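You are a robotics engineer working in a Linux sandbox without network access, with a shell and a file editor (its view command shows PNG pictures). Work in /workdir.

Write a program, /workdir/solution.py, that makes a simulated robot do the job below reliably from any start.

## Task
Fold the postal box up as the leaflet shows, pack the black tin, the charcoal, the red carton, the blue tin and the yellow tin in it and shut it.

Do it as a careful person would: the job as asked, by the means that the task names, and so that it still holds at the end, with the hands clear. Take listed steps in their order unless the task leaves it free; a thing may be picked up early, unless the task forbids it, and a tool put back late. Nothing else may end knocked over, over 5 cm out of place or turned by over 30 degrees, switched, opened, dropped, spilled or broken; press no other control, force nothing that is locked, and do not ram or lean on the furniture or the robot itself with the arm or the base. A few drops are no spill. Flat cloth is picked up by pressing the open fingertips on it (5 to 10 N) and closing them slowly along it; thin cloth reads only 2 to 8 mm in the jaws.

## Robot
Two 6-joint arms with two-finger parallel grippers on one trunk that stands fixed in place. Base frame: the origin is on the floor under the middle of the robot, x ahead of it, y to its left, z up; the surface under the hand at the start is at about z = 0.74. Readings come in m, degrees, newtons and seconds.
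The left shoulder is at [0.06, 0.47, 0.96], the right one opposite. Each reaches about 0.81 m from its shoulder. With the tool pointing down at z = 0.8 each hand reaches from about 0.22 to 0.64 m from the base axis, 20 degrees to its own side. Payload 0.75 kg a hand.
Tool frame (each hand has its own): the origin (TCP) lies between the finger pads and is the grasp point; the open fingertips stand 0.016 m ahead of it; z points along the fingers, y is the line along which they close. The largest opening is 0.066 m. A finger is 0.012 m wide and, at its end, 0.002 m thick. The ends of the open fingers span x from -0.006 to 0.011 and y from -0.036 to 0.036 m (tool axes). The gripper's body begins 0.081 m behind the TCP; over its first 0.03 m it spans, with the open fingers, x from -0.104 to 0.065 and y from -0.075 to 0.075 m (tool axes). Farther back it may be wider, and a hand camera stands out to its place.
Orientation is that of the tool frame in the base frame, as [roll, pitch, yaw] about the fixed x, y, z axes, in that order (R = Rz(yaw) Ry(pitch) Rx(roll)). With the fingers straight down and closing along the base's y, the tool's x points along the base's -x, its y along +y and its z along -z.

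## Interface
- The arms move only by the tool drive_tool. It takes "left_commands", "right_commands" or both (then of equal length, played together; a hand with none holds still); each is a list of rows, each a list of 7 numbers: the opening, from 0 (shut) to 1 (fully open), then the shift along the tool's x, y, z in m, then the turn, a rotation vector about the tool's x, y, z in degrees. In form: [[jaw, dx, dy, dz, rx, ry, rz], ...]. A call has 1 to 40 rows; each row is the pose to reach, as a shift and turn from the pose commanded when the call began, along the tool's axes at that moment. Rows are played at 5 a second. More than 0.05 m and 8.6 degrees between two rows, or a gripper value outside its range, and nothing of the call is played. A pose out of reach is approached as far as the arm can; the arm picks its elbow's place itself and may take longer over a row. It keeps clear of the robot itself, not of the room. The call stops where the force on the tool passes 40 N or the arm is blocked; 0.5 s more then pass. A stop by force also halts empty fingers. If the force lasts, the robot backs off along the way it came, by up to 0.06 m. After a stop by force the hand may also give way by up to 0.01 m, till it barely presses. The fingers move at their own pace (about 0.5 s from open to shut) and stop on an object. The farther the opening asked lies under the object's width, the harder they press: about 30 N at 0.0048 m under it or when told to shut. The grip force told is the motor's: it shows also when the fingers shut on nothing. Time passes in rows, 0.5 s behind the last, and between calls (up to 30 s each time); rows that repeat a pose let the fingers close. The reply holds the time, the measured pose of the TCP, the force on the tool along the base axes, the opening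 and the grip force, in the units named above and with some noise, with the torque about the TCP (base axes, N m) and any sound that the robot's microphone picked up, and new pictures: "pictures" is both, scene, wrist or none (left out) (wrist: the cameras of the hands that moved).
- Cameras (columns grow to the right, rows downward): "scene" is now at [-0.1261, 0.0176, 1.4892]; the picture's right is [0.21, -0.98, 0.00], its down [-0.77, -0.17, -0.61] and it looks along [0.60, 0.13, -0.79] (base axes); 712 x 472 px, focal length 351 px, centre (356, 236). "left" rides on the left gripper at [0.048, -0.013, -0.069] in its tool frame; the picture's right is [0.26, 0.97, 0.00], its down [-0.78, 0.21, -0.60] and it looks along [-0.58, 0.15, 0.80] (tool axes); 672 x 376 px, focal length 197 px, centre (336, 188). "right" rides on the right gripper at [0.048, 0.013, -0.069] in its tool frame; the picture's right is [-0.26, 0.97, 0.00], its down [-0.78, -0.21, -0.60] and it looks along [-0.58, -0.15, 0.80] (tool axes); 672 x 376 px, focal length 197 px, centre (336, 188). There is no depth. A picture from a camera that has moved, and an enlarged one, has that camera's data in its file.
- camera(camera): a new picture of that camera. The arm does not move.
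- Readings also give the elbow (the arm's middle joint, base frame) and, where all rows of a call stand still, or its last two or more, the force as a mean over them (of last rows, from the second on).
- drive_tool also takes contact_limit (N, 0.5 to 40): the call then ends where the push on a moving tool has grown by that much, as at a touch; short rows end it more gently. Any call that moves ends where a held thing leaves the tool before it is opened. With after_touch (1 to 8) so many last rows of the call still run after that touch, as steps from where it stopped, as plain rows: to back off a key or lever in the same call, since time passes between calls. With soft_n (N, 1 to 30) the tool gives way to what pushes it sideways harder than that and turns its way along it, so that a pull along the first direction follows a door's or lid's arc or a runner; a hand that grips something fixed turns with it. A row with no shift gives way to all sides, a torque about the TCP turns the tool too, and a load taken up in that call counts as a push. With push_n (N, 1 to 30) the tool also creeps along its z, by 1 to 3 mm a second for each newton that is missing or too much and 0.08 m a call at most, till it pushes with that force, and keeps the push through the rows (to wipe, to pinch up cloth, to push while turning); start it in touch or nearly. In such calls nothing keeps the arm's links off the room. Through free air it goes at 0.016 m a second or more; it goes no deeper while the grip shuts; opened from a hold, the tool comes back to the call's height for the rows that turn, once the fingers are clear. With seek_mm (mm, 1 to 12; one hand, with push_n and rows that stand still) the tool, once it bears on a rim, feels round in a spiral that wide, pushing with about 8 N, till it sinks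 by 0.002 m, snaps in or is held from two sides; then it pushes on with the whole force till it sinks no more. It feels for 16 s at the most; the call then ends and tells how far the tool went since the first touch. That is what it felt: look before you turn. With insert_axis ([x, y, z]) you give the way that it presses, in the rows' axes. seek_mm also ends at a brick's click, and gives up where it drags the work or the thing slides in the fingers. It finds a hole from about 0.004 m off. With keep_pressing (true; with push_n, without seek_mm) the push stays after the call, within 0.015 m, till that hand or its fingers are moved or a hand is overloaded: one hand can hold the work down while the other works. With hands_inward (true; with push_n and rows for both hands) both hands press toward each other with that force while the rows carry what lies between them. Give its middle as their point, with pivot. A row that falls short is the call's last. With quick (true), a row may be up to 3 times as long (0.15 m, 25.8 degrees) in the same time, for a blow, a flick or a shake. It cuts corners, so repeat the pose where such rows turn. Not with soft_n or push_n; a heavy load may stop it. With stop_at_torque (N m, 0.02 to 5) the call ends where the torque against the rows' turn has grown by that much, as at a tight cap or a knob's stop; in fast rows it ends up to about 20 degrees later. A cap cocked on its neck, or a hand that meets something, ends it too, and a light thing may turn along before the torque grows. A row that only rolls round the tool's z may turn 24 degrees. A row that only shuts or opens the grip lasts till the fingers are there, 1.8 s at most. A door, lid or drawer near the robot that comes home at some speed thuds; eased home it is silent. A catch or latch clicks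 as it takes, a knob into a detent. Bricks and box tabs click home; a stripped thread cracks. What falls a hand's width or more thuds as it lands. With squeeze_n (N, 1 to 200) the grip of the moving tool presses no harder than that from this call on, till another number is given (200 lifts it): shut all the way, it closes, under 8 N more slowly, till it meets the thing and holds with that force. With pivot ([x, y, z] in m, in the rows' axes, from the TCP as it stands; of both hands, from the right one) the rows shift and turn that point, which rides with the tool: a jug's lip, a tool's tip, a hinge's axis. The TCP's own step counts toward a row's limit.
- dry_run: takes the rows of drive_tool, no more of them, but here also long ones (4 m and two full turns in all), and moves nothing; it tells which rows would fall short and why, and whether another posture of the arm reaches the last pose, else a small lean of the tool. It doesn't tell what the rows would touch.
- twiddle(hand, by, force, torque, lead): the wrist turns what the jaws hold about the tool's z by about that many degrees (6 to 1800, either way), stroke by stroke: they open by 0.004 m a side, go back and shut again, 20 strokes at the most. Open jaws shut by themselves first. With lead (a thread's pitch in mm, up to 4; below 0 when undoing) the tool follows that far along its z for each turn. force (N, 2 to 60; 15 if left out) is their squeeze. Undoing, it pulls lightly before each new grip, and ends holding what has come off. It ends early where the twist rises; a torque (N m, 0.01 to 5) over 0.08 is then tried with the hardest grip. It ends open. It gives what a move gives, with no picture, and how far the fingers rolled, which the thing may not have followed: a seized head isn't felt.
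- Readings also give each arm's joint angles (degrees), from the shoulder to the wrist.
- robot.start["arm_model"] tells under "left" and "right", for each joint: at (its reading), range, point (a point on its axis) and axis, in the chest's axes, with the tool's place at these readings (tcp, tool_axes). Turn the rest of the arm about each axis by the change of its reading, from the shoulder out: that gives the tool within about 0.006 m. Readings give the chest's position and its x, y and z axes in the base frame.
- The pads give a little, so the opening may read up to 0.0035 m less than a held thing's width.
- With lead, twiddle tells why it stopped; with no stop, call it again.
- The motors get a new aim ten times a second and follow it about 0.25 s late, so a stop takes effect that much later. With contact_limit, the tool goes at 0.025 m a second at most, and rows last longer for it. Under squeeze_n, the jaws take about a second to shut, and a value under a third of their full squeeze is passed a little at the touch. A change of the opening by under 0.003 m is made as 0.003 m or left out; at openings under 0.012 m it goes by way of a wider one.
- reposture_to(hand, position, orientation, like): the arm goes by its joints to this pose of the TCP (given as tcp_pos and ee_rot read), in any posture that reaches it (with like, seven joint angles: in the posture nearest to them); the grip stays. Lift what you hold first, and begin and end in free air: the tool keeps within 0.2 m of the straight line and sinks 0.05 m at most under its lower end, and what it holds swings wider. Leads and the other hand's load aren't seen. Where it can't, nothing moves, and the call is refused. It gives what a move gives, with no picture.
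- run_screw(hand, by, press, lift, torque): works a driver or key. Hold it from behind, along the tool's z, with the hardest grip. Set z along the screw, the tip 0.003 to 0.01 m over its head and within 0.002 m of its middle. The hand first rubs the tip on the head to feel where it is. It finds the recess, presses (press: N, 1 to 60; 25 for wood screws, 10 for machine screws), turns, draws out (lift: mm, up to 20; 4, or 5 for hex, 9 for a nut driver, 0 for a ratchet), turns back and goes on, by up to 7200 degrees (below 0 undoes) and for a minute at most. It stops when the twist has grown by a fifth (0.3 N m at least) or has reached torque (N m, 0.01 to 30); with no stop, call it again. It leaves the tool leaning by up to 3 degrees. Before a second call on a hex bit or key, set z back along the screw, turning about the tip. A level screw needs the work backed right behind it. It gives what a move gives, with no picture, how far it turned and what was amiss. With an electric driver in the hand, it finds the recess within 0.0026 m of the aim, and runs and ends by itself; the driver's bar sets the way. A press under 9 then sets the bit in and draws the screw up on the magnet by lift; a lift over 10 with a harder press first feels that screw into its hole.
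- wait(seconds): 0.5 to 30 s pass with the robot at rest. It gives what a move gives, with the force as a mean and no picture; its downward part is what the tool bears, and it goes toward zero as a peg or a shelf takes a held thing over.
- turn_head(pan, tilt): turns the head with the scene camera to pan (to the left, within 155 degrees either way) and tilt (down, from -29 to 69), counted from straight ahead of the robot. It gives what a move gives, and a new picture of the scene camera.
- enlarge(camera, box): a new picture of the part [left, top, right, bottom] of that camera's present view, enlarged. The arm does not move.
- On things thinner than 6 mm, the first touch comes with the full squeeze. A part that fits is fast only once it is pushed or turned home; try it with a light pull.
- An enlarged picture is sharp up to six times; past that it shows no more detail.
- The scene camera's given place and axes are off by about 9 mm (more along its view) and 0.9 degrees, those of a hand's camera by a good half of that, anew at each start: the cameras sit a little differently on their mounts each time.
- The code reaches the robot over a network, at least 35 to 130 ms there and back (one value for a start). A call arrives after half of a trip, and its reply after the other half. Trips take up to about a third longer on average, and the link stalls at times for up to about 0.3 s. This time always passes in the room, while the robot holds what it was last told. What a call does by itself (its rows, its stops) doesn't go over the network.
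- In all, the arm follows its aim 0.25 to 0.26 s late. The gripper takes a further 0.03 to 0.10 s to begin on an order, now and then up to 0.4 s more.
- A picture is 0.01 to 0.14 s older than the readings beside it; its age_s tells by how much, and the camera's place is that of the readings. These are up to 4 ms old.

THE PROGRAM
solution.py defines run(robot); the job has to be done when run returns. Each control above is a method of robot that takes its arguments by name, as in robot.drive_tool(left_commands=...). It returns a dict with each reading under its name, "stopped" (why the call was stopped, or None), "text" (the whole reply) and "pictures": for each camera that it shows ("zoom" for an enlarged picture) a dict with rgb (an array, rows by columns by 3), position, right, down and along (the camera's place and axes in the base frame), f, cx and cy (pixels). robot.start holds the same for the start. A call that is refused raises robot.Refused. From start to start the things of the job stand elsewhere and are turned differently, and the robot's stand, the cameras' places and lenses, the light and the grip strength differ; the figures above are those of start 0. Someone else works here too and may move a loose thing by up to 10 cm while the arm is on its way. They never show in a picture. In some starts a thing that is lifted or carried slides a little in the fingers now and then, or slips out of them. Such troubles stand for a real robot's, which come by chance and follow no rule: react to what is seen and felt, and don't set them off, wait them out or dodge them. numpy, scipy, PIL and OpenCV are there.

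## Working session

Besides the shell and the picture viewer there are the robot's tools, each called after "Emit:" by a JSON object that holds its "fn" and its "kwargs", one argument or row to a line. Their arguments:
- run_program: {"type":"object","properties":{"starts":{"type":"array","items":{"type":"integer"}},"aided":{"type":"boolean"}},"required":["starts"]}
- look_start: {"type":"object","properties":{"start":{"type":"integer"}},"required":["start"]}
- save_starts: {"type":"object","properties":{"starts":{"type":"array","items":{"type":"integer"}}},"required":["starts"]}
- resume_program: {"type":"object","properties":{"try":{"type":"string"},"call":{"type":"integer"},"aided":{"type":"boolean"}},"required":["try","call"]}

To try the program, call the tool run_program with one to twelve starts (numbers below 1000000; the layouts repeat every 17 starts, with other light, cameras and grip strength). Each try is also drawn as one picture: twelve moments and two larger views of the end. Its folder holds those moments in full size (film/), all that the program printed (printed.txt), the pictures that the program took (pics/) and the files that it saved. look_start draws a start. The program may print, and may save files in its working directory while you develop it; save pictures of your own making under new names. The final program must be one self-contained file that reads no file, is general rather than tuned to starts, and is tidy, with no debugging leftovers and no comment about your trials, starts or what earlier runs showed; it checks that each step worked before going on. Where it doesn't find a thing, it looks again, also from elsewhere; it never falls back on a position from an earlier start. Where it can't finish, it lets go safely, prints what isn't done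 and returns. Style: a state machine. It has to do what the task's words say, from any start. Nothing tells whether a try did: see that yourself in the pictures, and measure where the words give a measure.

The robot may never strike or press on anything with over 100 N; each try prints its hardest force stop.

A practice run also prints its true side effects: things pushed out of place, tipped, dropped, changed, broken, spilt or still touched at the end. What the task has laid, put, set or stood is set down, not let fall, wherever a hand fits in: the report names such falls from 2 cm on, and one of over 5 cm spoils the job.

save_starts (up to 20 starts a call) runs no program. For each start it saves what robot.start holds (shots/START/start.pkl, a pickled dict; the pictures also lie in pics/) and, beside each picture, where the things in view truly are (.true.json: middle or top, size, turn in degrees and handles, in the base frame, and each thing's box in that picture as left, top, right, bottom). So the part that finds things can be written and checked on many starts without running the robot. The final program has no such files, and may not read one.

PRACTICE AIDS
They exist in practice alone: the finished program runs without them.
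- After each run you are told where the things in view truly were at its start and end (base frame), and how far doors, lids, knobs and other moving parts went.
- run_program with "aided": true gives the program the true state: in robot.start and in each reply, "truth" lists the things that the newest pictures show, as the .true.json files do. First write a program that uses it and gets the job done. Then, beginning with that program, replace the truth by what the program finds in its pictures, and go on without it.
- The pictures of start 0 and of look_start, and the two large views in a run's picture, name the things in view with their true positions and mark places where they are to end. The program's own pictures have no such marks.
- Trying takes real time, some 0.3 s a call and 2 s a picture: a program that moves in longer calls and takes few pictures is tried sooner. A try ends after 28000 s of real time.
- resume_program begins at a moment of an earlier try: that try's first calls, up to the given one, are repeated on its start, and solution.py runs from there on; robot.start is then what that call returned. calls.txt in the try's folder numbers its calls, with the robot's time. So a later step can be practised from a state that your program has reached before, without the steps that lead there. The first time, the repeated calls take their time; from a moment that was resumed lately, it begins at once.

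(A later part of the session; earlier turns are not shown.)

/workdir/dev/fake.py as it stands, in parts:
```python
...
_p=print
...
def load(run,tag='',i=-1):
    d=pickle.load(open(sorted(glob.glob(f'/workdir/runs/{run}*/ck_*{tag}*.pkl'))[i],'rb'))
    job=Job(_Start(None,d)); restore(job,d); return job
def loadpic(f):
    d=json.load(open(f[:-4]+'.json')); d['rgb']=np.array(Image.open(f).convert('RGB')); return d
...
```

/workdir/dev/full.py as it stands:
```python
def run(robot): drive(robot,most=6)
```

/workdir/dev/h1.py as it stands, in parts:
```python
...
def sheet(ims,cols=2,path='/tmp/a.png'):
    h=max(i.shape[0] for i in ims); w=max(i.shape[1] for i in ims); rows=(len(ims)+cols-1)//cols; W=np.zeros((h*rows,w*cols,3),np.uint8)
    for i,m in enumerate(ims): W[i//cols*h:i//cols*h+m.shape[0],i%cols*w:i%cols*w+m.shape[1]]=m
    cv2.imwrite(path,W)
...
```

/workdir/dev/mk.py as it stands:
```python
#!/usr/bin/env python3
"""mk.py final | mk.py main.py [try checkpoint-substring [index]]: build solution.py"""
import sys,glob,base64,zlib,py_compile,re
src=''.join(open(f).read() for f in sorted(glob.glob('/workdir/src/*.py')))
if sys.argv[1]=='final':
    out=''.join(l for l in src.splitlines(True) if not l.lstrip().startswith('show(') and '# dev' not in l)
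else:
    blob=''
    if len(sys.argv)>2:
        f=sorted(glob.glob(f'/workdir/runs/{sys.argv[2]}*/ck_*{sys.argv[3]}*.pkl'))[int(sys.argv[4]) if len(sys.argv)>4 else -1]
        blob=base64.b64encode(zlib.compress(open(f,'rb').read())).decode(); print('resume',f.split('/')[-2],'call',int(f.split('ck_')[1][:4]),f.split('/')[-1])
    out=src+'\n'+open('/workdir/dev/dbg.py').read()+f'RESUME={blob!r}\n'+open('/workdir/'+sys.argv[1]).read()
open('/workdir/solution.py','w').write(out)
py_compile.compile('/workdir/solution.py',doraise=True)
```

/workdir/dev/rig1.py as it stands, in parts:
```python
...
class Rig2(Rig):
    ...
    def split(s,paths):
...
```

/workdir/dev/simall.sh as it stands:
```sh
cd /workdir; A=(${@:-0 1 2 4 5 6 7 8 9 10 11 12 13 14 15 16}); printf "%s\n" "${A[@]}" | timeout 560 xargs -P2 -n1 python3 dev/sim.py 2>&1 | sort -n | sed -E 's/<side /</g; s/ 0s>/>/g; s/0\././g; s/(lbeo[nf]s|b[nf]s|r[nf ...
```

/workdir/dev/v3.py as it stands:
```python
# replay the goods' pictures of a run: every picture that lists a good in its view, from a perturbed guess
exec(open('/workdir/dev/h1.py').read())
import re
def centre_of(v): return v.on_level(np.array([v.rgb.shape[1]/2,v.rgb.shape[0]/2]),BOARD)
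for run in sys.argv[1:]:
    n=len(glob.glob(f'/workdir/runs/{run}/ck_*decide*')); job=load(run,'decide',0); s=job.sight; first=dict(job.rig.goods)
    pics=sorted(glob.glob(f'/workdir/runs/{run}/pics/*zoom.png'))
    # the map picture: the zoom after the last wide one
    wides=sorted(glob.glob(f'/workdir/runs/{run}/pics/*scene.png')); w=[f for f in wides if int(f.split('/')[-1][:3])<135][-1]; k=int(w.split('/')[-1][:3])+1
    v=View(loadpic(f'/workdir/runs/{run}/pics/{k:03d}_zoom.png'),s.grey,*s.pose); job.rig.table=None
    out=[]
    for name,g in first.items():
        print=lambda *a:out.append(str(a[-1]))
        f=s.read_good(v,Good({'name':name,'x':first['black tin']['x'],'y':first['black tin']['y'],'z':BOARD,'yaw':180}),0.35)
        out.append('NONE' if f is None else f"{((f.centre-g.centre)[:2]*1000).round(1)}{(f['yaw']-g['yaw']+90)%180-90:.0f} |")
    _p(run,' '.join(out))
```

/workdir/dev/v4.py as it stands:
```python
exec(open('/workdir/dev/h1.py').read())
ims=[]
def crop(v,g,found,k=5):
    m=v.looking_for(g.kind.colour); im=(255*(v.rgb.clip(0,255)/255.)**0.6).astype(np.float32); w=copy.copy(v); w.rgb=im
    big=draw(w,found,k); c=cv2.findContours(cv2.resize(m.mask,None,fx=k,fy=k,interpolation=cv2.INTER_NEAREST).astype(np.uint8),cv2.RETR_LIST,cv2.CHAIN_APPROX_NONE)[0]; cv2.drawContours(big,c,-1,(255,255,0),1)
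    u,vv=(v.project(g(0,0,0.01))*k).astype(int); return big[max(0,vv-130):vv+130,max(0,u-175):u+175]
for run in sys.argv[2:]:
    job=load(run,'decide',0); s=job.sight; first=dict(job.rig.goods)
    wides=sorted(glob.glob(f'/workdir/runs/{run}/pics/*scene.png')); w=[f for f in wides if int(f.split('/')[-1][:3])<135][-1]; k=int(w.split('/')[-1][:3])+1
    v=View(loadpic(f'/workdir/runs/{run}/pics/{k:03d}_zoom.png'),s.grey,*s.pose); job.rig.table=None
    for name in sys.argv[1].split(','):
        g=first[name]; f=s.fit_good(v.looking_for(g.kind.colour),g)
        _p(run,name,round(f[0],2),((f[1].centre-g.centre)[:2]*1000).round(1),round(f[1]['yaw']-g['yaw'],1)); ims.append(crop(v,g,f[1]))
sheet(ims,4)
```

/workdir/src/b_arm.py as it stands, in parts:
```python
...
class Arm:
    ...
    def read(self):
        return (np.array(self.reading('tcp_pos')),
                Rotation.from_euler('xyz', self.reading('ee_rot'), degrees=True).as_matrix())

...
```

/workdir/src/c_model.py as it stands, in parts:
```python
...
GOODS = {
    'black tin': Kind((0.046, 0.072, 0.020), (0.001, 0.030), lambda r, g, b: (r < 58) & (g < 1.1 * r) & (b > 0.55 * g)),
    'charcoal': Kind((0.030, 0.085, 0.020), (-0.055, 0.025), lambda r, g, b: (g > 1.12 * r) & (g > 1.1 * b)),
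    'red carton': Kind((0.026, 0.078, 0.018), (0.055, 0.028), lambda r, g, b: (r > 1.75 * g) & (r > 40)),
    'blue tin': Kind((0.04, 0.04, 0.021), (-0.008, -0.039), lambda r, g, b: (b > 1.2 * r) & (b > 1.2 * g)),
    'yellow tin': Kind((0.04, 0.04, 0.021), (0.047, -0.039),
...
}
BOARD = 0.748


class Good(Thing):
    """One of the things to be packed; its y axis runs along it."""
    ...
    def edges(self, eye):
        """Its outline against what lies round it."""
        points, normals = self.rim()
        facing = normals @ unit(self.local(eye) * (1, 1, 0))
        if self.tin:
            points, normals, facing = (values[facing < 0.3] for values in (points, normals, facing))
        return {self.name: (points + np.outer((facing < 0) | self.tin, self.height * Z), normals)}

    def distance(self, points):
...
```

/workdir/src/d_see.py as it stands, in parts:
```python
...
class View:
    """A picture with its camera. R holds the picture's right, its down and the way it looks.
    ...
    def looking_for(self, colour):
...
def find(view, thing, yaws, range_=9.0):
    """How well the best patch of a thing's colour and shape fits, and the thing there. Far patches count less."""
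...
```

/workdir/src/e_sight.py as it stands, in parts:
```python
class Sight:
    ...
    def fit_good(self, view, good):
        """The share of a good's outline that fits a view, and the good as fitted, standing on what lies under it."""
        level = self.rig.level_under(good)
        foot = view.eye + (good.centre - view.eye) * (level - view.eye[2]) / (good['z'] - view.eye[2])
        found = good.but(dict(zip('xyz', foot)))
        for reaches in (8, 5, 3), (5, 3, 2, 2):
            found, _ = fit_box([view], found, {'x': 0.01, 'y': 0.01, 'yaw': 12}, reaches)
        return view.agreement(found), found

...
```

View /tmp/a.png

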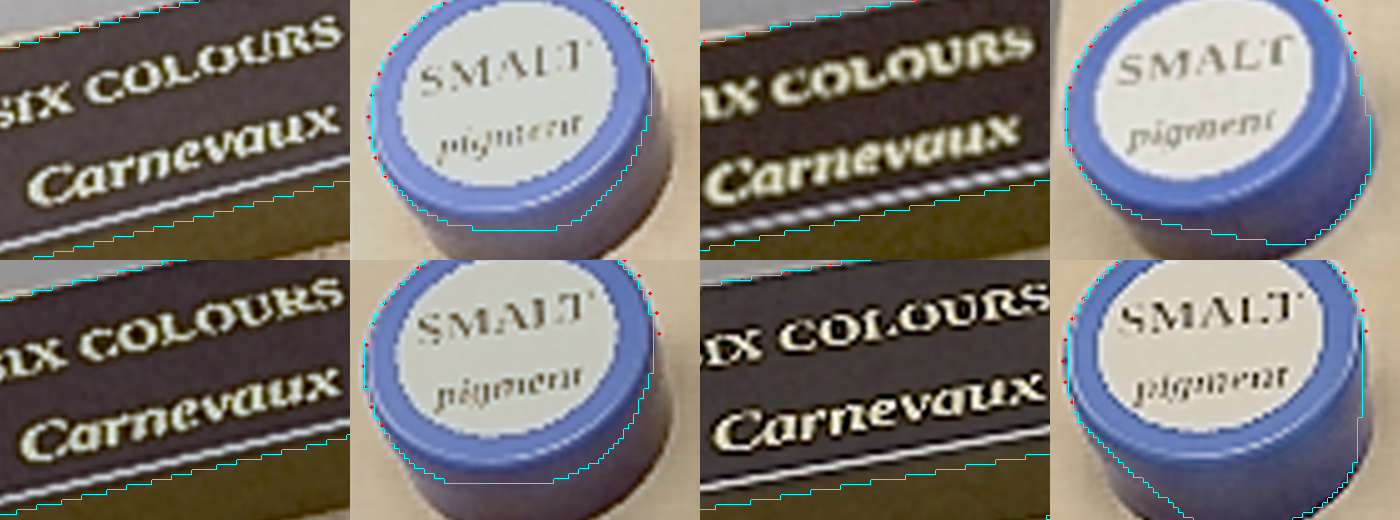

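```bash
cd /workdir && sed -i 's/def crop(v,g,found,k=5)/def crop(v,g,found,k=2)/' dev/v4.py && python3 dev/v4.py 'black tin,blue tin' 077_start34 083_start35 083_start38 077_start42; grep -A8 '"black tin"' shots/17/pics/000_scene.true.json | head -40
```

```text
077_start34 black tin 0.77 [-4.4 -0.9] 0.2
077_start34 blue tin 0.81 [-0.7 -0.4] 0.1
083_start35 black tin 0.84 [-4.9 -0.6] -0.1
083_start35 blue tin 0.81 [ 0.3 -0.7] 0.1
083_start38 black tin 0.86 [-4.5 -1.4] -0.1
083_start38 blue tin 0.81 [-0.  0.] 0.0
077_start42 black tin 0.86 [-4.4 -0.6] 0.5
077_start42 blue tin 0.81 [ 0. -0.] 0.1
{"time_s": 0.0, "things": [{"name": "postal box", "centre": [0.397, -0.122, 0.741], "size": [0.193, 0.163, 0.003], "yaw": 153.0, "tilt": 0, "foot_top_z": [0.74, 0.743], "box": [357, 274, 436, 342]}, {"name": "black tin", "centre": [0.518, 0.158, 0.758], "size": [0.072, 0.046, 0.02], "yaw": -79.0, "tilt": 0, "foot_top_z": [0.748, 0.768], "box": [290, 256, 315, 274]}, {"name": "postal box inside", "top": [0.397, -0.123, 0.743], "size": [0.166, 0.126], "yaw": 153.0}, {"name": "charcoal", "centre": [0.443, 0.153, 0.758], "size": [0.085, 0.03, 0.02], "yaw": -87.0, "tilt": 0, "foot_top_z": [0.748, 0.768], "box": [285, 278, 317, 292]}, {"name": "red carton", "centre": [0.378, 0.149, 0.757], "size": [0.078, 0.026, 0.018], "yaw": -93.0, "tilt": 0, "foot_top_z": [0.748, 0.766], "box": [285, 298, 315, 311]}, {"name": "blue tin", "centre": [0.311, 0.18, 0.758], "size": [0.04, 0.04, 0.021], "yaw": -86.0, "tilt": 0, "foot_top_z": [0.748, 0.769], "box": [277, 318, 293, 335]}, {"name": "yellow tin", "centre": [0.286, 0.108, 0.758], "size": [0.04, 0.04, 0.021], "yaw": -86.0, "tilt": 0, "foot_top_z": [0.748, 0.769], "box": [304, 326, 320, 344]}, {"name": "postal box right side", "centre": [0.289,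 -0.068, 0.741], "moves": "turns", "axis": [0.45, 0.89, 0.0], "pivot": [0.311, -0.079, 0.741], "now": 0.0, "shut_open": [90.0, 0.0], "box": [350, 317, 414, 358]}, {"name": "postal box right back ear", "centre": [0.243, -0.162, 0.741], "handles": [[0.237, -0.182, 0.741]], "moves": "turns", "axis": [-0.89, 0.45, 0.0], "pivot": [0.254, -0.137, 0.741], "now": 0.0, "shut_open": [90.0, 0.0], "box": [408, 342, 434, 364]}, {"name": "postal box right front ear", "centre": [0.338, 0.028, 0.741], "handles": [[0.352, 0.047, 0.741]], "moves": "turns", "axis": [0.89, -0.45, 0.0], "pivot": [0.324, 0.002, 0.741], "now": -0.0, "shut_open": [90.0, 0.0], "box": [332, 310, 357, 331]}, {"name": "postal box back wall", "centre": [0.35, -0.216, 0.741], "moves": "turns", "axis": [-0.89, 0.45, 0.0], "pivot": [0.361, -0.195, 0.741], "now": -0.0, "shut_open": [90.0, 0.0], "box": [415, 286, 453, 350]}, {"name": "postal box front wall", "centre": [0.445, -0.027, 0.741], "moves": "turns", "axis": [0.89, -0.45, 0.0], "pivot": [0.434, -0.049, 0.741], "now": -0.0, "shut_open": [90.0, 0.0], "box": [341, 267, 380, 317]}, {"name": "postal box wall top", "centre": [0.457, -0.003, 0.741], "moves": "turns", "axis": [0.89, -0.45, 0.0], "pivot": [0.455, -0.006, 0.741], "now": -0.0, "shut_open": [90.0, 0.0], "box": [339, 280, 357, 309]}, {"name": "postal box inner wall", "centre": [0.469, 0.022, 0.741], "handles": [[0.476, 0.036, 0.741]], "moves": "turns", "axis": [0.89, -0.45, 0.0], "pivot": [0.458, 0.0, 0.741], "now": 0.0, "shut_open": [90.0, 0.0], "box": [326, 266, 357, 308]}, {"name": "postal box right lid wing", "centre": [0.205, -0.26, 0.741], "handles": [[0.188, -0.263, 0.741]], "moves": "turns", "axis": [0.45, 0.89, 0.0], "pivot": [0.223, -0.265, 0.741], "now": 0.0, "shut_open": [90.0, 0.0], "box": [436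, 349, 470, 364]}, {"name": "postal box lid", "centre": [0.305, -0.306, 0.741], "moves": "turns", "axis": [-0.89, 0.45, 0.0], "pivot": [0.339, -0.238, 0.741], "now": -0.0, "shut_open": [90.0, 0.0], "box": [434, 293, 508, 364]}]}
```

View /tmp/a.png

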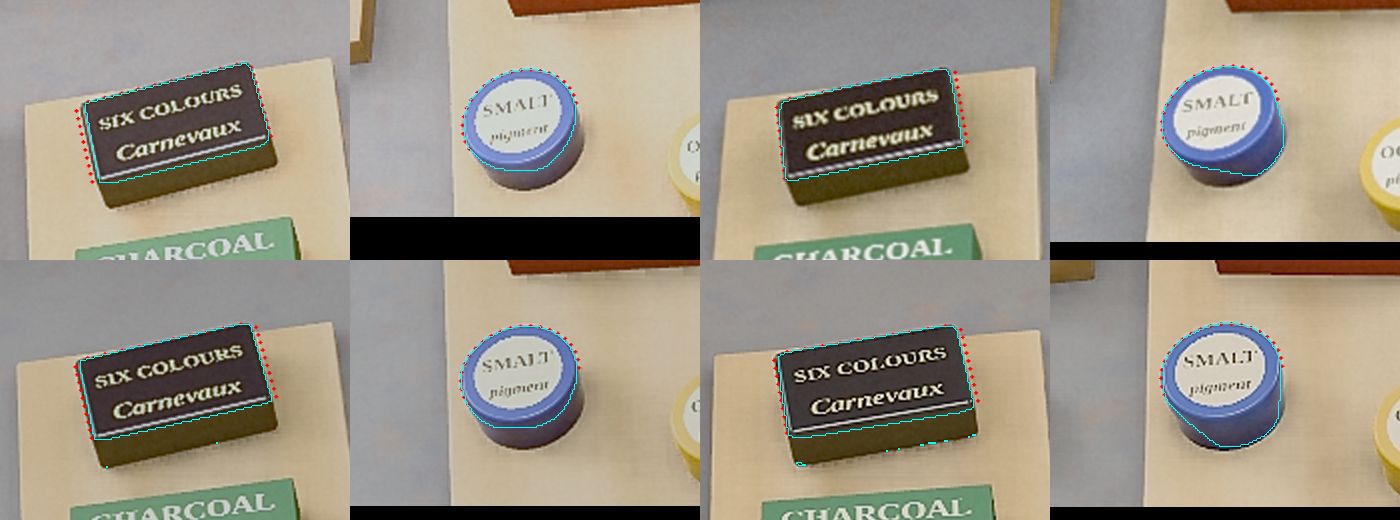

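```bash
cd /workdir && cat > dev/v5.py <<'E'
exec(open('/workdir/dev/h1.py').read())
ims=[]
for run in sys.argv[2:]:
    job=load(run,'decide',0); s=job.sight; first=dict(job.rig.goods)
    wides=sorted(glob.glob(f'/workdir/runs/{run}/pics/*scene.png')); w=[f for f in wides if int(f.split('/')[-1][:3])<135][-1]; k=int(w.split('/')[-1][:3])+1
    v=View(loadpic(f'/workdir/runs/{run}/pics/{k:03d}_zoom.png'),s.grey,*s.pose); job.rig.table=None
    name=sys.argv[1]; m=v.looking_for(GOODS[name].colour); im=v.rgb.clip(0,255).astype(np.uint8)[:,:,::-1].copy()
    cv2.drawContours(im,cv2.findContours(m.mask.astype(np.uint8),cv2.RETR_LIST,cv2.CHAIN_APPROX_NONE)[0],-1,(0,0,255),1)
    g=Good({'name':name,'x':first['black tin']['x'],'y':first['black tin']['y'],'z':BOARD,'yaw':180})
    sc,p=find(m,g,[180],0.35); _p(sc,p.centre,first[name].centre, s.fit_good(m,p)[0]); ims.append(im)
sheet(ims,2)
E
python3 dev/v5.py 'blue tin' 077_start34 083_start34
```

```text
0.41850858472956376 [0.312 0.18  0.748] [0.305 0.173 0.748] 0.12296076
0.41476110580512987 [0.312 0.176 0.748] [0.305 0.173 0.748] 0.8076923
```

View /tmp/a.png

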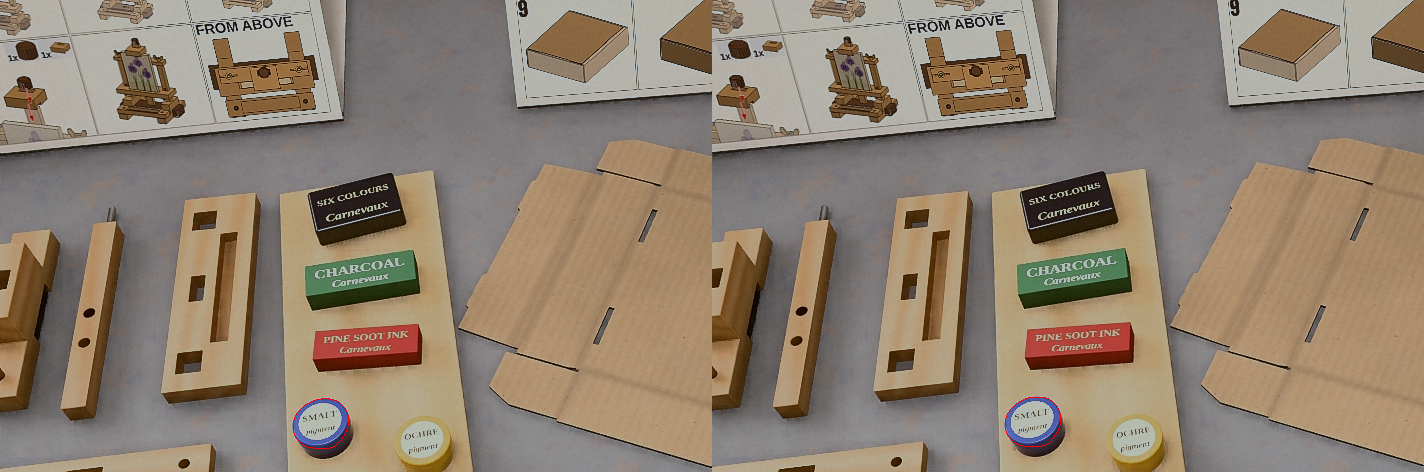

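```bash
cd /workdir && python3 - <<'E'
p='src/c_model.py'; s=open(p).read()
s=s.replace("""            points, normals, facing = (values[facing < 0.3] for values in (points, normals, facing))
""","""            points, normals, facing = (values[facing < 0.3] for values in (points, normals, facing))
            points = points - (not self.round) * TIN_BEVEL * (normals + Z)
""")
s=s.replace("BOARD = 0.748\n","BOARD, TIN_BEVEL = 0.748, 0.002\n")
open(p,'w').write(s)
p='src/e_sight.py'; s=open(p).read()
s=s.replace("for reaches in (8, 5, 3), (5, 3, 2, 2):","for reaches in (14, 9, 5), (5, 3, 2, 2):")
open(p,'w').write(s)
E
python3 dev/v3.py $(ls runs | grep -E '^(077|082|083)'); cat dev/v1.py; grep -n -A14 'pack the black' runs/083_start35/log.txt | cut -c1-150 | head -70
```

```text
077_start34 [-0.2 -1.9]0 | [0.   0.87] [0. 0.]0 | [0.   0.89] [ 0.  -1.4]-3 | [0.   0.81] [-0.7 -0.4]0 | [0.   0.72] [-0. -0.]-0 |
077_start35 [-0.8 -1.3]-0 | [0.   0.89] [-0. -0.]-0 | [0.   0.88] [-0.3 -0. ]-1 | [0.   0.81] [ 0.4 -0.9]0 | [0.04 0.81] [-0. -0.]0 |
077_start38 [-0.3 -0.9]-1 | [0.   0.88] [-0.3 -0. ]3 | [0.   0.85] [ 0. -0.]-0 | [0.   0.81] [-0.  0.]0 | [0.   0.78] [-0.  0.]0 |
077_start42 [-0.3 -0.7]1 | [0.   0.89] [-0. -0.]-0 | [0.   0.89] [ 1.7 -0.8]-5 | [0.   0.81] [ 0. -0.]0 | [0.   0.81] [0. 0.]0 |
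082_start34 [-0.2 -1.8]0 | [0.   0.87] [0.1 0. ]0 | [0.   0.89] [ 0.1 -1.4]-3 | [0.   0.81] [-0.8 -0.3]0 | [0.   0.71] [-0. -0.]-0 |
082_start35 [-1.  -0.2]-0 | [0.   0.87] [-0.  -2.1]-0 | [0.   0.87] [ 0. -0.]-0 | [0.   0.81] [ 0.4 -0.9]0 | [0.03 0.81] [-0. -0.]0 |
082_start38 [-0.4 -1.7]0 | [0.   0.86] [-0.4  0.1]3 | [0.   0.89] [0. 0.]-0 | [0.   0.81] [-0.  0.]0 | [0.   0.79] [0. 0.]0 |
083_start34 [-0.5 -0.4]0 | [0.   0.89] [ 0.7 -0.1]1 | [0.   0.89] [ 0.2 -0. ]-2 | [0.   0.81] [-0.  -0.1]0 | [0.   0.71] [ 0. -0.]-0 |
083_start35 [-1.  -0.2]-0 | [0.   0.87] [-0.  -1.9]-0 | [0.   0.87] [-0.6  0. ]-2 | [0.   0.81] [ 0.3 -0.7]0 | [0.08 0.81] [-0. -0.]0 |
083_start38 [-0.2 -0.7]-2 | [0.   0.88] [-0. -0.]-0 | [0.   0.86] [ 0. -0.]-0 | [0.   0.81] [-0.  0.]0 | [0.   0.78] [-0.  0.]0 |
exec(open('/workdir/dev/h1.py').read())
run=sys.argv[1]; job=load(run,'decide',int(sys.argv[2])); s=job.sight; ims=[]
for n in sys.argv[4:]:
    v=View(loadpic(glob.glob(f'/workdir/runs/{run}*/pics/{n}_zoom.png')[0]),s.grey,*s.pose); m=v.looking_for(GOODS[sys.argv[3]].colour)
    im=v.rgb.clip(0,255).astype(np.uint8)[:,:,::-1].copy(); im2=(255*(im/255.)**0.6).astype(np.uint8)
    cv2.drawContours(im2,cv2.findContours(m.mask.astype(np.uint8),cv2.RETR_LIST,cv2.CHAIN_APPROX_NONE)[0],-1,(255,0,255),1); ims.append(im2)
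sheet(ims)
127:[454] == move_box pack the black tin
128-[466]   survey t=843.0 true [0.358, -0.037] -173, est [ 0.354 -0.044] -173.7, lid=/9
129-   black tin [0.521 0.176 0.748] yaw -173 err [ -4.1 -11.8 -10. ] 0 tilt 0
130-   charcoal [0.444 0.176 0.748] yaw 180 err [ -6.2 -11.  -10. ] -0 tilt 0
131-   red carton [0.38  0.176 0.748] yaw 175 err [ -4.7 -10.9  -9. ] 2 tilt 0
132-   blue tin [0.315 0.211 0.748] yaw -180 err [ -5.  -10.6 -10. ] 0 tilt 0
133-   yellow tin [0.283 0.147 0.748] yaw -180 err [ -4.8  -9.2 -10. ] -1 tilt 0
134:[471] == pack pack the black tin
135-   SETBACK the black tin is not where it was ['state:2464', 'pack:2348']
136-setback: the black tin is not where it was
137-[473] == recover 
138-[477]   survey t=850.2 true [0.358, -0.037] -173, est [ 0.354 -0.044] -173.7
139-   black tin [0.521 0.176 0.748] yaw -173 err [ -4.1 -11.8 -10. ] 0 tilt 0
140-   charcoal [0.444 0.176 0.748] yaw 180 err [ -6.2 -11.  -10. ] -0 tilt 0
141-   red carton [0.38  0.176 0.748] yaw 175 err [ -4.7 -10.9  -9. ] 2 tilt 0
142-   blue tin [0.315 0.211 0.748] yaw -180 err [ -5.  -10.6 -10. ] 0 tilt 0
143-   yellow tin [0.283 0.147 0.748] yaw -180 err [ -4.8  -9.2 -10. ] -1 tilt 0
144:[482] == pack pack the black tin
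145-     down l err [ 0.  -0.6 -2.1] [-0.1 -0.1 -0.1] F [1.7, 0.5, 3.6] w 0.0659 0.1
146-     gripped l err [-2.5  2.  -1.7] [ 0.5  0.5 -0.2] F [3.6, -2.4, -5.2] w 0.045 33.0
147-     over l err [-0.5  0.9 -3.5] [0.5 0.2 0.3] F [-8.6, 15.5, -0.2] w 0.045 33.3
148-     set l err [0.3 0.  2.3] [ 0.1  0.  -0. ] F [0.1, 0.8, 8.4] w 0.045 32.7
149-[496]   survey t=872.5 true [0.358, -0.037] -173, est [ 0.354 -0.044] -173.7, front=/90
150-   black tin in box [ 2. 28.  3.] yaw -7 err [ -6.1  -7.7 -10. ] -8 tilt 0
151-   charcoal [0.444 0.176 0.748] yaw 180 err [ -6.2 -11.  -10. ] -0 tilt 0
152-   red carton [0.38  0.176 0.748] yaw 175 err [ -4.7 -10.9  -9. ] 2 tilt 0
153-   blue tin [0.315 0.211 0.748] yaw -180 err [ -5.  -10.6 -10. ] 0 tilt 0
154-   yellow tin [0.283 0.147 0.748] yaw -180 err [ -4.8  -9.2 -10. ] -1 tilt 0
155-[501] == pack pack the charcoal
156-     down l err [ 0.1  0.8 -1.8] [ 0.1 -0.1  0. ] F [-4.0, 3.5, 3.9] w 0.05 0.0
157-     gripped l err [ 0.3 -0.   0.4] [-0.   0.1  0. ] F [-0.9, 0.4, 0.4] w 0.0288 32.7
158-     over l err [-1.1  0.6 -2.9] [ 0.6  0.3 -0.1] F [-7.4, 10.4, 0.4] w 0.0288 33.3
--
175:[530] == pack pack the black tin
176:[530] == move_box pack the black tin
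177-   SETBACK there is no room for the next fold ['state:2464', 'move_box:2319', 'choose_place:2137']
178-   cpu 322s in move_box
179-halted too many setbacks
180:calls 530 t=896 last: pack the black tin; again: {'press the tabs home': 2, 'bring the box to the goods': 5, ('move', 'pack the black tin'): 2, 'p
```

```bash
cd /workdir && python3 dev/mk.py dev/full.py && (bash dev/simall.sh > /tmp/simall.txt 2>&1 &) ; cat dev/sim.py
```

```text
exec(open('/workdir/dev/fake.py').read())
def moved(rig,goal):
    for n,g in rig.goods.items():
        if rig.box.holds(g):
            x,y,z=goal(*rig.box.local(g.centre)); rig.goods[n]=g.but({'x':x,'y':y,'z':z,'yaw':g['yaw']+goal['yaw']-rig.box['yaw']})
    rig.box=goal
def sim(s):
    job=fake_job(s); rig=job.rig; job.sight.find_good=lambda g:g; out=[]; T0=time.time()
    for _ in range(60):
        t0=time.time(); st=job.decide()
        if st is None: out.append('DONE'); break
        if st=='check_goods':
            try: st=job.check_goods()
            except Setback as e: out.append(f'STUCK {e}'); break
        step=job.step; plan=None if st=='move_box' else job.plan_for(step); nm=''.join(w[0] for w in step.name.split() if w!='the')
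        if plan is None:
            try: goal,move,*how=choose_place(rig,step.place,step.plan)
            except Setback as e: out.append(f'STUCK at {step.name}: {e} ({time.time()-t0:.0f}s)'); break
            out.append(f"<{move.__name__[-4:]} {goal['x']:.3f} {goal['y']:.3f} {goal['yaw']:.0f} {time.time()-t0:.0f}s>"); moved(rig,goal); continue
        out.append(nm)
        if st=='pack': rig.goods[plan[0].good.name]=plan[1].good; t,u=plan; out[-1]+=f'({int(t.flip[0,0]<0)},{t.pitch},{t.offset*1000:.0f},{t.lean}/{u.lean})'
        else: rig.box=rig.box.but(step.outcomes[0]); job.seatings+=step is SEAT_STEP
    print(s,f'edge {rig.table.edge:.3f} {time.time()-T0:.0f}s',' '.join(out),flush=True)
for s in sys.argv[1:]: sim(int(s))
```

Emit:
{"fn": "run_program", "kwargs": {
  "starts": [34,35],
  "aided": true
}}

```text
start 34: the program ran to its end; ended at 1029 s after 569 calls; force stops 0; side effects: none; picture: runs/085_start34/film.png
truly, at the start (base frame, m): postal box middle [0.397, -0.122, 0.741], turned 153.0 degrees; black tin middle [0.518, 0.158, 0.758], turned -79.0 degrees; postal box inside top [0.397, -0.123, 0.743], turned 153.0 degrees; charcoal middle [0.443, 0.153, 0.758], turned -87.0 degrees; red carton middle [0.378, 0.149, 0.757], turned -93.0 degrees; blue tin middle [0.311, 0.18, 0.758], turned -86.0 degrees; yellow tin middle [0.286, 0.108, 0.758], turned -86.0 degrees; postal box right side middle [0.289, -0.068, 0.741], turned to 0.0 degrees (shut 90.0, open 0.0); order board middle [0.398, 0.15, 0.744], turned -86.0 degrees; picture ledge middle [0.455, 0.272, 0.748], turned 0.0 degrees; postal box right back ear middle [0.243, -0.162, 0.741], turned to 0.0 degrees (shut 90.0, open 0.0); postal box right front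 ear middle [0.338, 0.028, 0.741], turned to -0.0 degrees (shut 90.0, open 0.0); top rail middle [0.3, 0.35, 0.746], turned -90.0 degrees; easel upright middle [0.456, 0.363, 0.749], turned -90.0 degrees; postal box back wall middle [0.35, -0.216, 0.741], turned to -0.0 degrees (shut 90.0, open 0.0); postal box front wall middle [0.445, -0.027, 0.741], turned to -0.0 degrees (shut 90.0, open 0.0)
truly, at the end (base frame, m): postal box middle [0.367, -0.061, 0.741], turned -172.0 degrees; black tin middle [0.368, -0.089, 0.753], turned -82.0 degrees; postal box inside top [0.367, -0.063, 0.743], turned -172.0 degrees; ledge peg middle [0.284, 0.49, 0.747], turned -90.0 degrees; folded yellow painting shirt middle [0.41, -0.625, 0.771], turned -89.0 degrees; wing nut middle [0.285, 0.542, 0.749], turned -90.0 degrees; top rail middle [0.3, 0.35, 0.746], turned -90.0 degrees; folded yellow painting shirt middle [0.42, -0.621, 0.75], turned -91.0 degrees; wing nut middle [0.285, 0.608, 0.749], turned -90.0 degrees; easel foot middle [0.45, 0.42, 0.766], turned -90.0 degrees; weighted easel sole middle [0.435, 0.575, 0.754], turned -90.0 degrees; easel upright middle [0.456, 0.363, 0.749], turned -90.0 degrees; ledge peg middle [0.284, 0.66, 0.747], turned -90.0 degrees; picture ledge middle [0.455, 0.272, 0.748], turned 0.0 degrees; picture clamp middle [0.288, 0.733, 0.749], turned -90.0 degrees; iris study middle [0.563, 0.65, 0.819], turned -90.0 degrees
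truly, parts that move: postal box right side turns from 90 (shut) to 0 (open) degrees: 0 at the start, -0.7 to 148.6 on the way, 89.7 at the end; postal box right back ear turns from 90 (shut) to 0 (open) degrees: 0 at the start, -30.6 to 153.7 on the way, 89.6 at the end; postal box right front ear turns from 90 (shut) to 0 (open) degrees: -0 at the start, -28.8 to 146.4 on the way, 89.6 at the end; postal box back wall turns from 90 (shut) to 0 (open) degrees: -0 at the start, -1.2 to 90.5 on the way, 87.4 at the end; postal box front wall turns from 90 (shut) to 0 (open) degrees: -0 at the start, -1.8 to 90.5 on the way, 89.4 at the end; postal box lid flap turns from 90 (shut) to 0 (open) degrees: 0 at the start, -18.5 to 117.2 on the way, 86.1 at the end; postal box left lid wing turns from 90 (shut) to 0 (open) degrees: 0 at the start, -0.3 to 152.8 on the way, 90.3 at the end; postal box lid turns from 90 (shut) to 0 (open) degrees: -0 at the start, -0.4 to 93.7 on the way, 93.6 at the end
calls 569 t=1029 last: shut the lid; again: {'press the tabs home': 2, 'bring the box to the goods': 6}

start 35: the program ran to its end; ended at 1086 s after 666 calls; force stops 0; side effects: none; picture: runs/085_start35/film.png
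truly, at the start (base frame, m): postal box middle [0.39, -0.136, 0.741], turned 177.0 degrees; black tin middle [0.525, 0.188, 0.758], turned -83.0 degrees; postal box inside top [0.39, -0.138, 0.743], turned 177.0 degrees; charcoal middle [0.45, 0.187, 0.758], turned -90.0 degrees; red carton middle [0.385, 0.186, 0.757], turned -97.0 degrees; blue tin middle [0.32, 0.222, 0.758], turned -90.0 degrees; yellow tin middle [0.29, 0.152, 0.758], turned -90.0 degrees; picture ledge middle [0.455, 0.322, 0.748], turned 0.0 degrees; order board middle [0.405, 0.187, 0.744], turned -90.0 degrees; easel upright middle [0.455, 0.413, 0.749], turned -90.0 degrees; postal box front wall middle [0.396, -0.031, 0.741], turned to -0.0 degrees (shut 90.0, open 0.0); postal box wall top middle [0.398, -0.003, 0.741], turned to -0.0 degrees (shut 90.0, open 0.0); postal box right front ear middle [0.276, -0.022, 0.741], turned to -0.0 degrees (shut 90.0, open 0.0); postal box right side middle [0.27, -0.129, 0.741], turned to 0.0 degrees (shut 90.0, open 0.0); postal box inner wall middle [0.399, 0.024, 0.741], turned to 0.0 degrees (shut 90.0, open 0.0); top rail middle [0.3, 0.4, 0.746], turned -90.0 degrees
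truly, at the end (base frame, m): postal box middle [0.359, -0.036, 0.741], turned -174.0 degrees; black tin middle [0.357, -0.06, 0.753], turned -81.0 degrees; postal box inside top [0.359, -0.038, 0.743], turned -174.0 degrees; charcoal middle [0.415, -0.055, 0.753], turned -84.0 degrees; red carton middle [0.305, -0.068, 0.752], turned -84.0 degrees; yellow tin middle [0.306, -0.001, 0.753], turned -85.0 degrees; folded yellow painting shirt middle [0.411, -0.578, 0.771], turned -88.0 degrees; top rail middle [0.3, 0.4, 0.746], turned -90.0 degrees; ledge peg middle [0.283, 0.54, 0.747], turned -90.0 degrees; folded yellow painting shirt middle [0.421, -0.573, 0.75], turned -91.0 degrees; wing nut middle [0.285, 0.592, 0.749], turned -90.0 degrees; easel foot middle [0.45, 0.47, 0.766], turned -90.0 degrees; easel upright middle [0.455, 0.413, 0.749], turned -90.0 degrees; wing nut middle [0.285, 0.658, 0.749], turned -90.0 degrees; weighted easel sole middle [0.435, 0.625, 0.754], turned -90.0 degrees; picture ledge middle [0.455, 0.322, 0.748], turned 0.0 degrees
truly, parts that move: postal box front wall turns from 90 (shut) to 0 (open) degrees: -0 at the start, -2.3 to 90.5 on the way, 89.4 at the end; postal box wall top turns from 90 (shut) to 0 (open) degrees: -0 at the start, -0.3 to 97.5 on the way, 94 at the end; postal box right front ear turns from 90 (shut) to 0 (open) degrees: -0 at the start, -32.6 to 146.3 on the way, 89.6 at the end; postal box right side turns from 90 (shut) to 0 (open) degrees: 0 at the start, -0.6 to 149.6 on the way, 89.8 at the end; postal box inner wall turns from 90 (shut) to 0 (open) degrees: 0 at the start, 0 to 108.5 on the way, 85.1 at the end; postal box lid flap turns from 90 (shut) to 0 (open) degrees: 0 at the start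, -18.5 to 118.7 on the way, 86.8 at the end; postal box right lid wing turns from 90 (shut) to 0 (open) degrees: 0 at the start, 0 to 151.1 on the way, 88.7 at the end; postal box left back ear turns from 90 (shut) to 0 (open) degrees: 0 at the start, -35.1 to 152.8 on the way, 89.4 at the end
calls 666 t=1086 last: shut the lid; again: {'press the tabs home': 2, 'bring the box to the goods': 11, 'pack the black tin': 6, 'setbacks': 5, ('see', 'black tin'): 3}
   pack pack the black tin: a finger came down on the black tin
   pack pack the black tin: a hand fell short of its path
   pack pack the black tin: the black tin is not where it was
   pack pack the black tin: a finger came down on the black tin
   pack pack the black tin: a finger came down on the black tin
```

View /workdir/runs/085_start34/film.png

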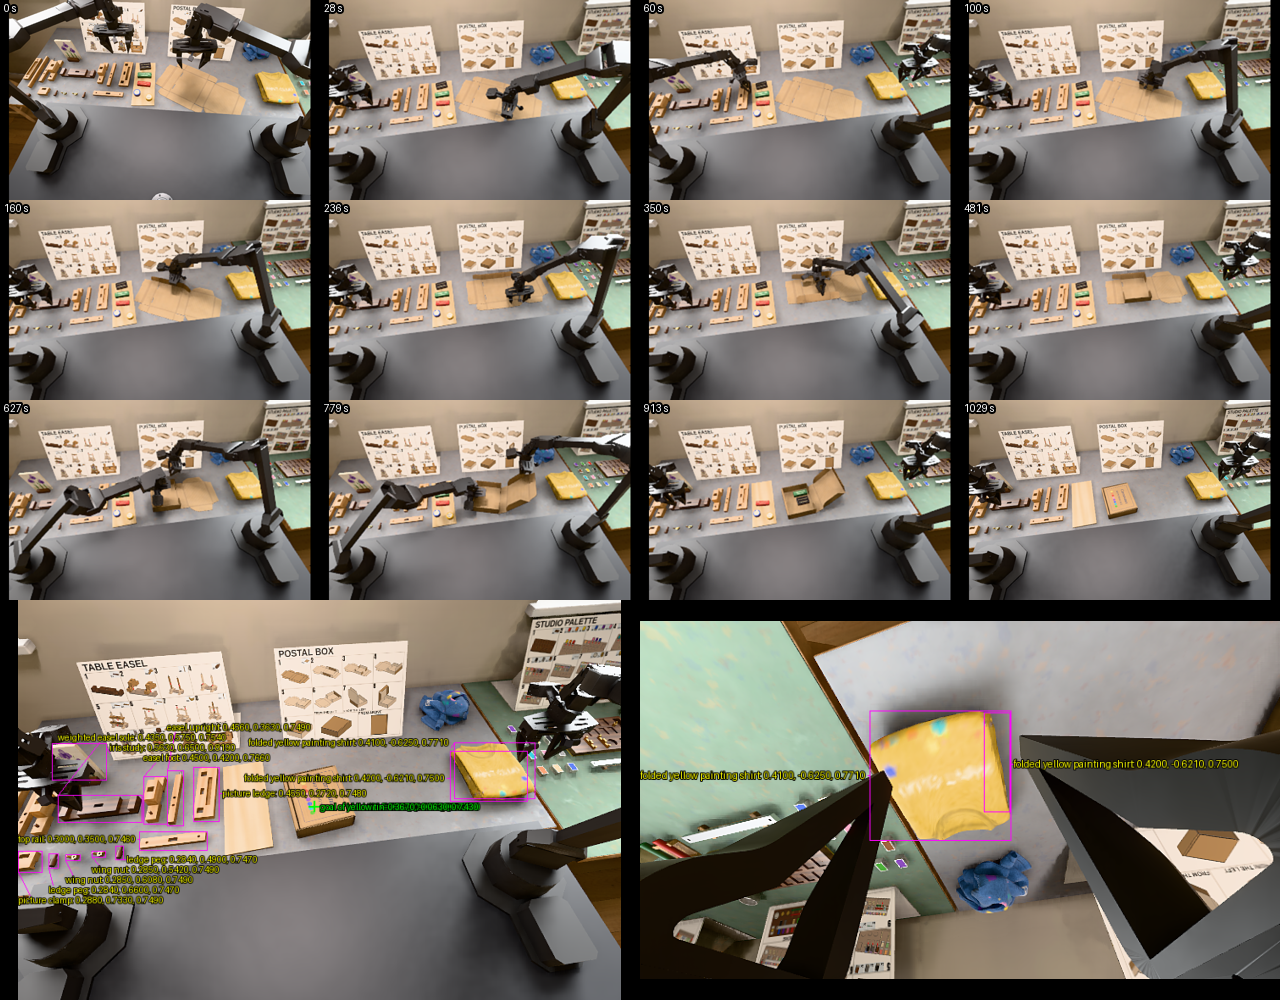

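```bash
cd /workdir && grep -n -A75 'move_box pack the black' runs/085_start35/log.txt | grep -vE 'charcoal \[|carton \[|blue tin \[|yellow tin \[' | cut -c1-190 | head -50; cat /tmp/simall.txt | cut -c1-330
```

```text
128:[451] == move_box pack the black tin
129-[463]   survey t=851.0 true [0.359, -0.036] -174, est [ 0.352 -0.043] -174.2, back=/36, lid=/8, sideF=/85, wingF=/88
130-     fits black tin [0.58 0.58 0.06 0.06]
131-   black tin [0.521 0.176 0.748] yaw -173 err [ -4.4 -12.2 -10. ] 0 tilt 0
137-[468] == pack pack the black tin
138-     fits black tin [0.57 0.57 0.13 0.  ]
139-     down l err [ 2.8 -3.6 13.7] [-0.8 -0.6 -0.2] F [-8.7, 4.8, 18.8] w 0.0659 0.1
140-   SETBACK a finger came down on the black tin ['state:2475', 'pack:2360', 'pack_good:1939']
141-setback: a finger came down on the black tin
142-[472] == recover 
143-[478]   survey t=864.9 true [0.359, -0.036] -174, est [ 0.352 -0.043] -174.2
144-     fits black tin [0.   0.57 0.08 0.06]
145-   black tin [0.502 0.198 0.748] yaw -173 err [ -4.3 -12.4 -10. ] -0 tilt 0
151-[483] == pack pack the black tin
152-     fits black tin [0.54 0.36 0.4  0.02]
153-     down l err [-0.2 -0.  -1.4] [0.1 0.4 0.1] F [-9.7, 6.9, 2.5] w 0.058 0.0
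154-     gripped l err [ 0.8  0.2 -0.4] [-0.1 -0.4  0.1] F [11.7, -8.0, 0.2] w 0.045 33.3
155-   [489] TEXT left hand out of reach, approached as far as the arm can: row 11 (row 11: joint 6 at its end (1 is at the shoulder); short by 0.014 m and 8.0 degrees)
156-   SETBACK a hand fell short of its path ['pack:2360', 'pack_good:1947', 'move:396', 'follow:502']
157-setback: a hand fell short of its path
158-[489] == recover 
159-   [492] TEXT left hand out of reach, approached as far as the arm can: row 1 (row 1: joint 6 at its end (1 is at the shoulder); short by 0.006 m and 1.0 degrees)
160-[503]   survey t=890.7 true [0.359, -0.036] -174, est [ 0.352 -0.043] -174.2, flap=/70
161-     fits black tin [0.   0.29 0.11 0.23]
162-     fits black tin [0.   0.08 0.   0.17]
163-     fits black tin [0.   0.49 0.   0.05]
164-   black tin [0.486 0.108 0.74 ] yaw 116 err [  3.6 -18.4 -28. ] -24 tilt 26
171-[510] == pack pack the black tin
172-     fits black tin [0.29 0.1  0.   0.1 ]
173-   SETBACK the black tin is not where it was ['state:2475', 'pack:2359']
174-setback: the black tin is not where it was
175-[512] == recover 
176-[516]   survey t=898.6 true [0.359, -0.036] -174, est [ 0.353 -0.043] -174.2
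177-     fits black tin [0.29 0.27 0.1  0.04]
178-     fits black tin [0.34 0.36 0.33 0.  ]
179-   black tin [0.478 0.109 0.748] yaw 116 err [ -4.4 -17.3 -20. ] -24 tilt 26
186-[522] == pack pack the black tin
187-     fits black tin [0.31 0.11 0.16 0.03]
188-     down l err [ 6.1 -6.2 27.3] [-1.9 -1.9  0.5] F [4.1, -1.0, 24.7] w 0.0522 0.4
189-   SETBACK a finger came down on the black tin ['state:2475', 'pack:2360', 'pack_good:1939']
190-setback: a finger came down on the black tin
191-[526] == recover 
192-[532]   survey t=913.2 true [0.359, -0.036] -174, est [ 0.353 -0.043] -174.2
193-     fits black tin [0.   0.12 0.31 0.28]
194-     fits black tin [0.01 0.23 0.3  0.11]
195-     fits black tin [0.06 0.34 0.   0.09]
196-   black tin [0.47  0.108 0.74 ] yaw 126 err [ -7.4  -9.3 -24. ] -2 tilt 24
203-[539] == pack pack the black tin
0 edge .240 3s ffsu <.443 -.164 180 1s> fnsu finbe finfe <.368 -.180 180> fifbe fiffe ffwu <.393 -.108 180> fiwd pth fbwu finw <.380 -.124 162> fifw <.393 -.132 174 1s> ffi pth <.355 -.044 186> pbt(0,10,0,0/0) pc(0,20,0,0/-5) prc(0,10,0,0/0) pbt(0,0,0,0/0) pyt(0,0,0,0/0) sl DONE
1 edge .240 3s <_ear .430 -.124 174> fnsu <.380 -.148 162> ffsu <.368 -.148 180> finbe finfe fifbe <.355 -.148 174> fiffe <.393 -.148 180> ffwu <.393 -.108 180> fiwd pth fbwu finw fifw ffi pth <.355 -.044 186> pbt(0,10,0,0/0) pc(0,20,0,0/-5) prc(0,10,0,0/0) pbt(0,0,0,0/0) pyt(0,0,0,0/0) sl DONE
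2 edge .248 3s <_ear .430 -.124 180 1s> fnsu <.380 -.148 162> ffsu <.368 -.140 180> finbe finfe fifbe <.343 -.148 180> fiffe <.393 -.140 174> ffwu fiwd pth fbwu finw fifw ffi pth <.355 -.044 186> pbt(0,10,0,0/0) pc(0,20,0,0/-5) prc(0,10,0,0/0) pbt(0,0,0,0/0) pyt(0,0,0,0/0) sl DONE
4 edge .248 2s fnsu <.380 -.188 168> ffsu finbe finfe fifbe fiffe ffwu <.393 -.108 180> fiwd pth fbwu finw fifw ffi pth <.355 -.068 186> pbt(0,20,0,0/0) pc(0,20,0,0/-5) prc(0,10,0,0/0) pbt(0,0,0,0/0) pyt(0,0,0,0/0) sl DONE
5 edge .240 3s ffsu <.443 -.188 180 1s> fnsu finbe finfe <.368 -.196 180> fifbe fiffe ffwu <.393 -.108 180> fiwd pth fbwu finw fifw ffi pth <.355 -.076 180> pbt(0,20,0,0/0) pc(1,26,6,-6/-11) prc(0,20,0,8/3) pbt(0,0,0,0/-5) pyt(0,0,0,0/0) sl DONE
6 edge .248 2s <_ear .443 -.164 180> fnsu <.380 -.180 168> ffsu <.368 -.180 180> finbe finfe fifbe fiffe ffwu <.393 -.108 180> fiwd pth fbwu finw fifw ffi pth <.355 -.044 186> pbt(0,10,0,0/0) pc(0,20,0,0/-5) prc(0,10,0,0/0) pbt(0,0,0,0/0) pyt(0,0,0,0/0) sl DONE
7 edge .248 2s fnsu <.380 -.188 168> ffsu finbe finfe fifbe fiffe ffwu <.393 -.108 180> fiwd pth fbwu finw fifw ffi pth <.355 -.044 186> pbt(0,10,0,0/0) pc(0,20,0,0/-5) prc(0,10,0,0/0) pbt(0,0,0,0/0) pyt(0,0,0,0/0) sl DONE
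8 edge .300 4s <_ear .443 -.204 180> fnsu <.405 -.212 174> ffsu finbe finfe fifbe fiffe ffwu <.405 -.132 174 1s> fiwd pth fbwu finw fifw ffi pth <.380 -.100 180> pbt(0,30,18,-6/-6) pc(0,30,18,-6/-11) prc(1,30,10,8/8) pbt(0,14,0,0/0) pyt(0,8,0,0/0) <.405 -.108 180> sl DONE
9 edge .240 6s ffsu <.443 -.220 186> fnsu finbe finfe fifbe <.368 -.228 180> fiffe ffwu <.405 -.148 168 3s> fiwd pth fbwu finw fifw ffi pth <.355 -.124 186 1s> pbt(1,30,10,-6/-6) pc(0,25,24,-6/-11) prc(1,30,10,8/8) pbt(0,14,0,0/0) pyt(0,8,0,0/0) sl DONE
10 edge .240 4s <_ear .443 -.164 180> fnsu <.380 -.188 168> ffsu finbe finfe fifbe fiffe ffwu <.393 -.108 180> fiwd pth fbwu finw <.380 -.124 162> fifw <.393 -.132 174 1s> ffi pth <.355 -.044 186> pbt(0,10,0,0/0) pc(0,20,0,0/-5) prc(0,10,0,0/0) pbt(0,0,0,0/0) pyt(0,0,0,0/0) sl DONE
11 edge .240 3s ffsu <.443 -.164 180 1s> fnsu finbe finfe <.368 -.196 180> fifbe fiffe ffwu <.393 -.108 180> fiwd pth fbwu finw fifw ffi pth <.355 -.060 186> pbt(0,20,0,0/0) pc(0,20,0,0/-5) prc(0,10,0,0/0) pbt(0,0,0,0/0) pyt(0,0,0,0/0) sl DONE
12 edge .248 3s <_ear .443 -.164 180> fnsu <.380 -.188 168> ffsu finbe finfe fifbe fiffe ffwu <.393 -.108 180> fiwd pth fbwu finw fifw ffi pth <.355 -.044 186> pbt(0,10,0,0/0) pc(0,20,0,0/-5) prc(0,10,0,0/0) pbt(0,0,0,0/0) pyt(0,0,0,0/0) sl DONE
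13 edge .248 2s fnsu <.380 -.188 168> ffsu finbe finfe fifbe fiffe ffwu <.393 -.108 180> fiwd pth fbwu finw fifw ffi pth <.355 -.044 186> pbt(0,10,0,0/0) pc(0,20,0,0/-5) prc(0,10,0,0/0) pbt(0,0,0,0/0) pyt(0,0,0,0/0) sl DONE
14 edge .248 3s <_ear .443 -.164 180 1s> fnsu <.380 -.188 168> ffsu finbe finfe fifbe fiffe ffwu <.393 -.108 180> fiwd pth fbwu finw fifw ffi pth <.355 -.044 186> pbt(0,10,0,0/0) pc(0,20,0,0/-5) prc(0,10,0,0/0) pbt(0,0,0,0/0) pyt(0,0,0,0/0) sl DONE
15 edge .248 2s fnsu <.380 -.188 162> ffsu <.368 -.188 180> finbe finfe fifbe fiffe ffwu <.393 -.108 180> fiwd pth fbwu finw fifw ffi pth <.355 -.044 186> pbt(0,10,0,0/0) pc(0,20,0,0/-5) prc(0,10,0,0/0) pbt(0,0,0,0/0) pyt(0,0,0,0/0) sl DONE
16 edge .244 2s fnsu <.380 -.188 168> ffsu finbe finfe fifbe fiffe ffwu <.393 -.108 180> fiwd pth fbwu finw fifw ffi pth <.355 -.044 186> pbt(0,10,0,0/0) pc(0,20,0,0/-5) prc(0,10,0,0/0) pbt(0,0,0,0/0) pyt(0,0,0,0/0) sl DONE
```

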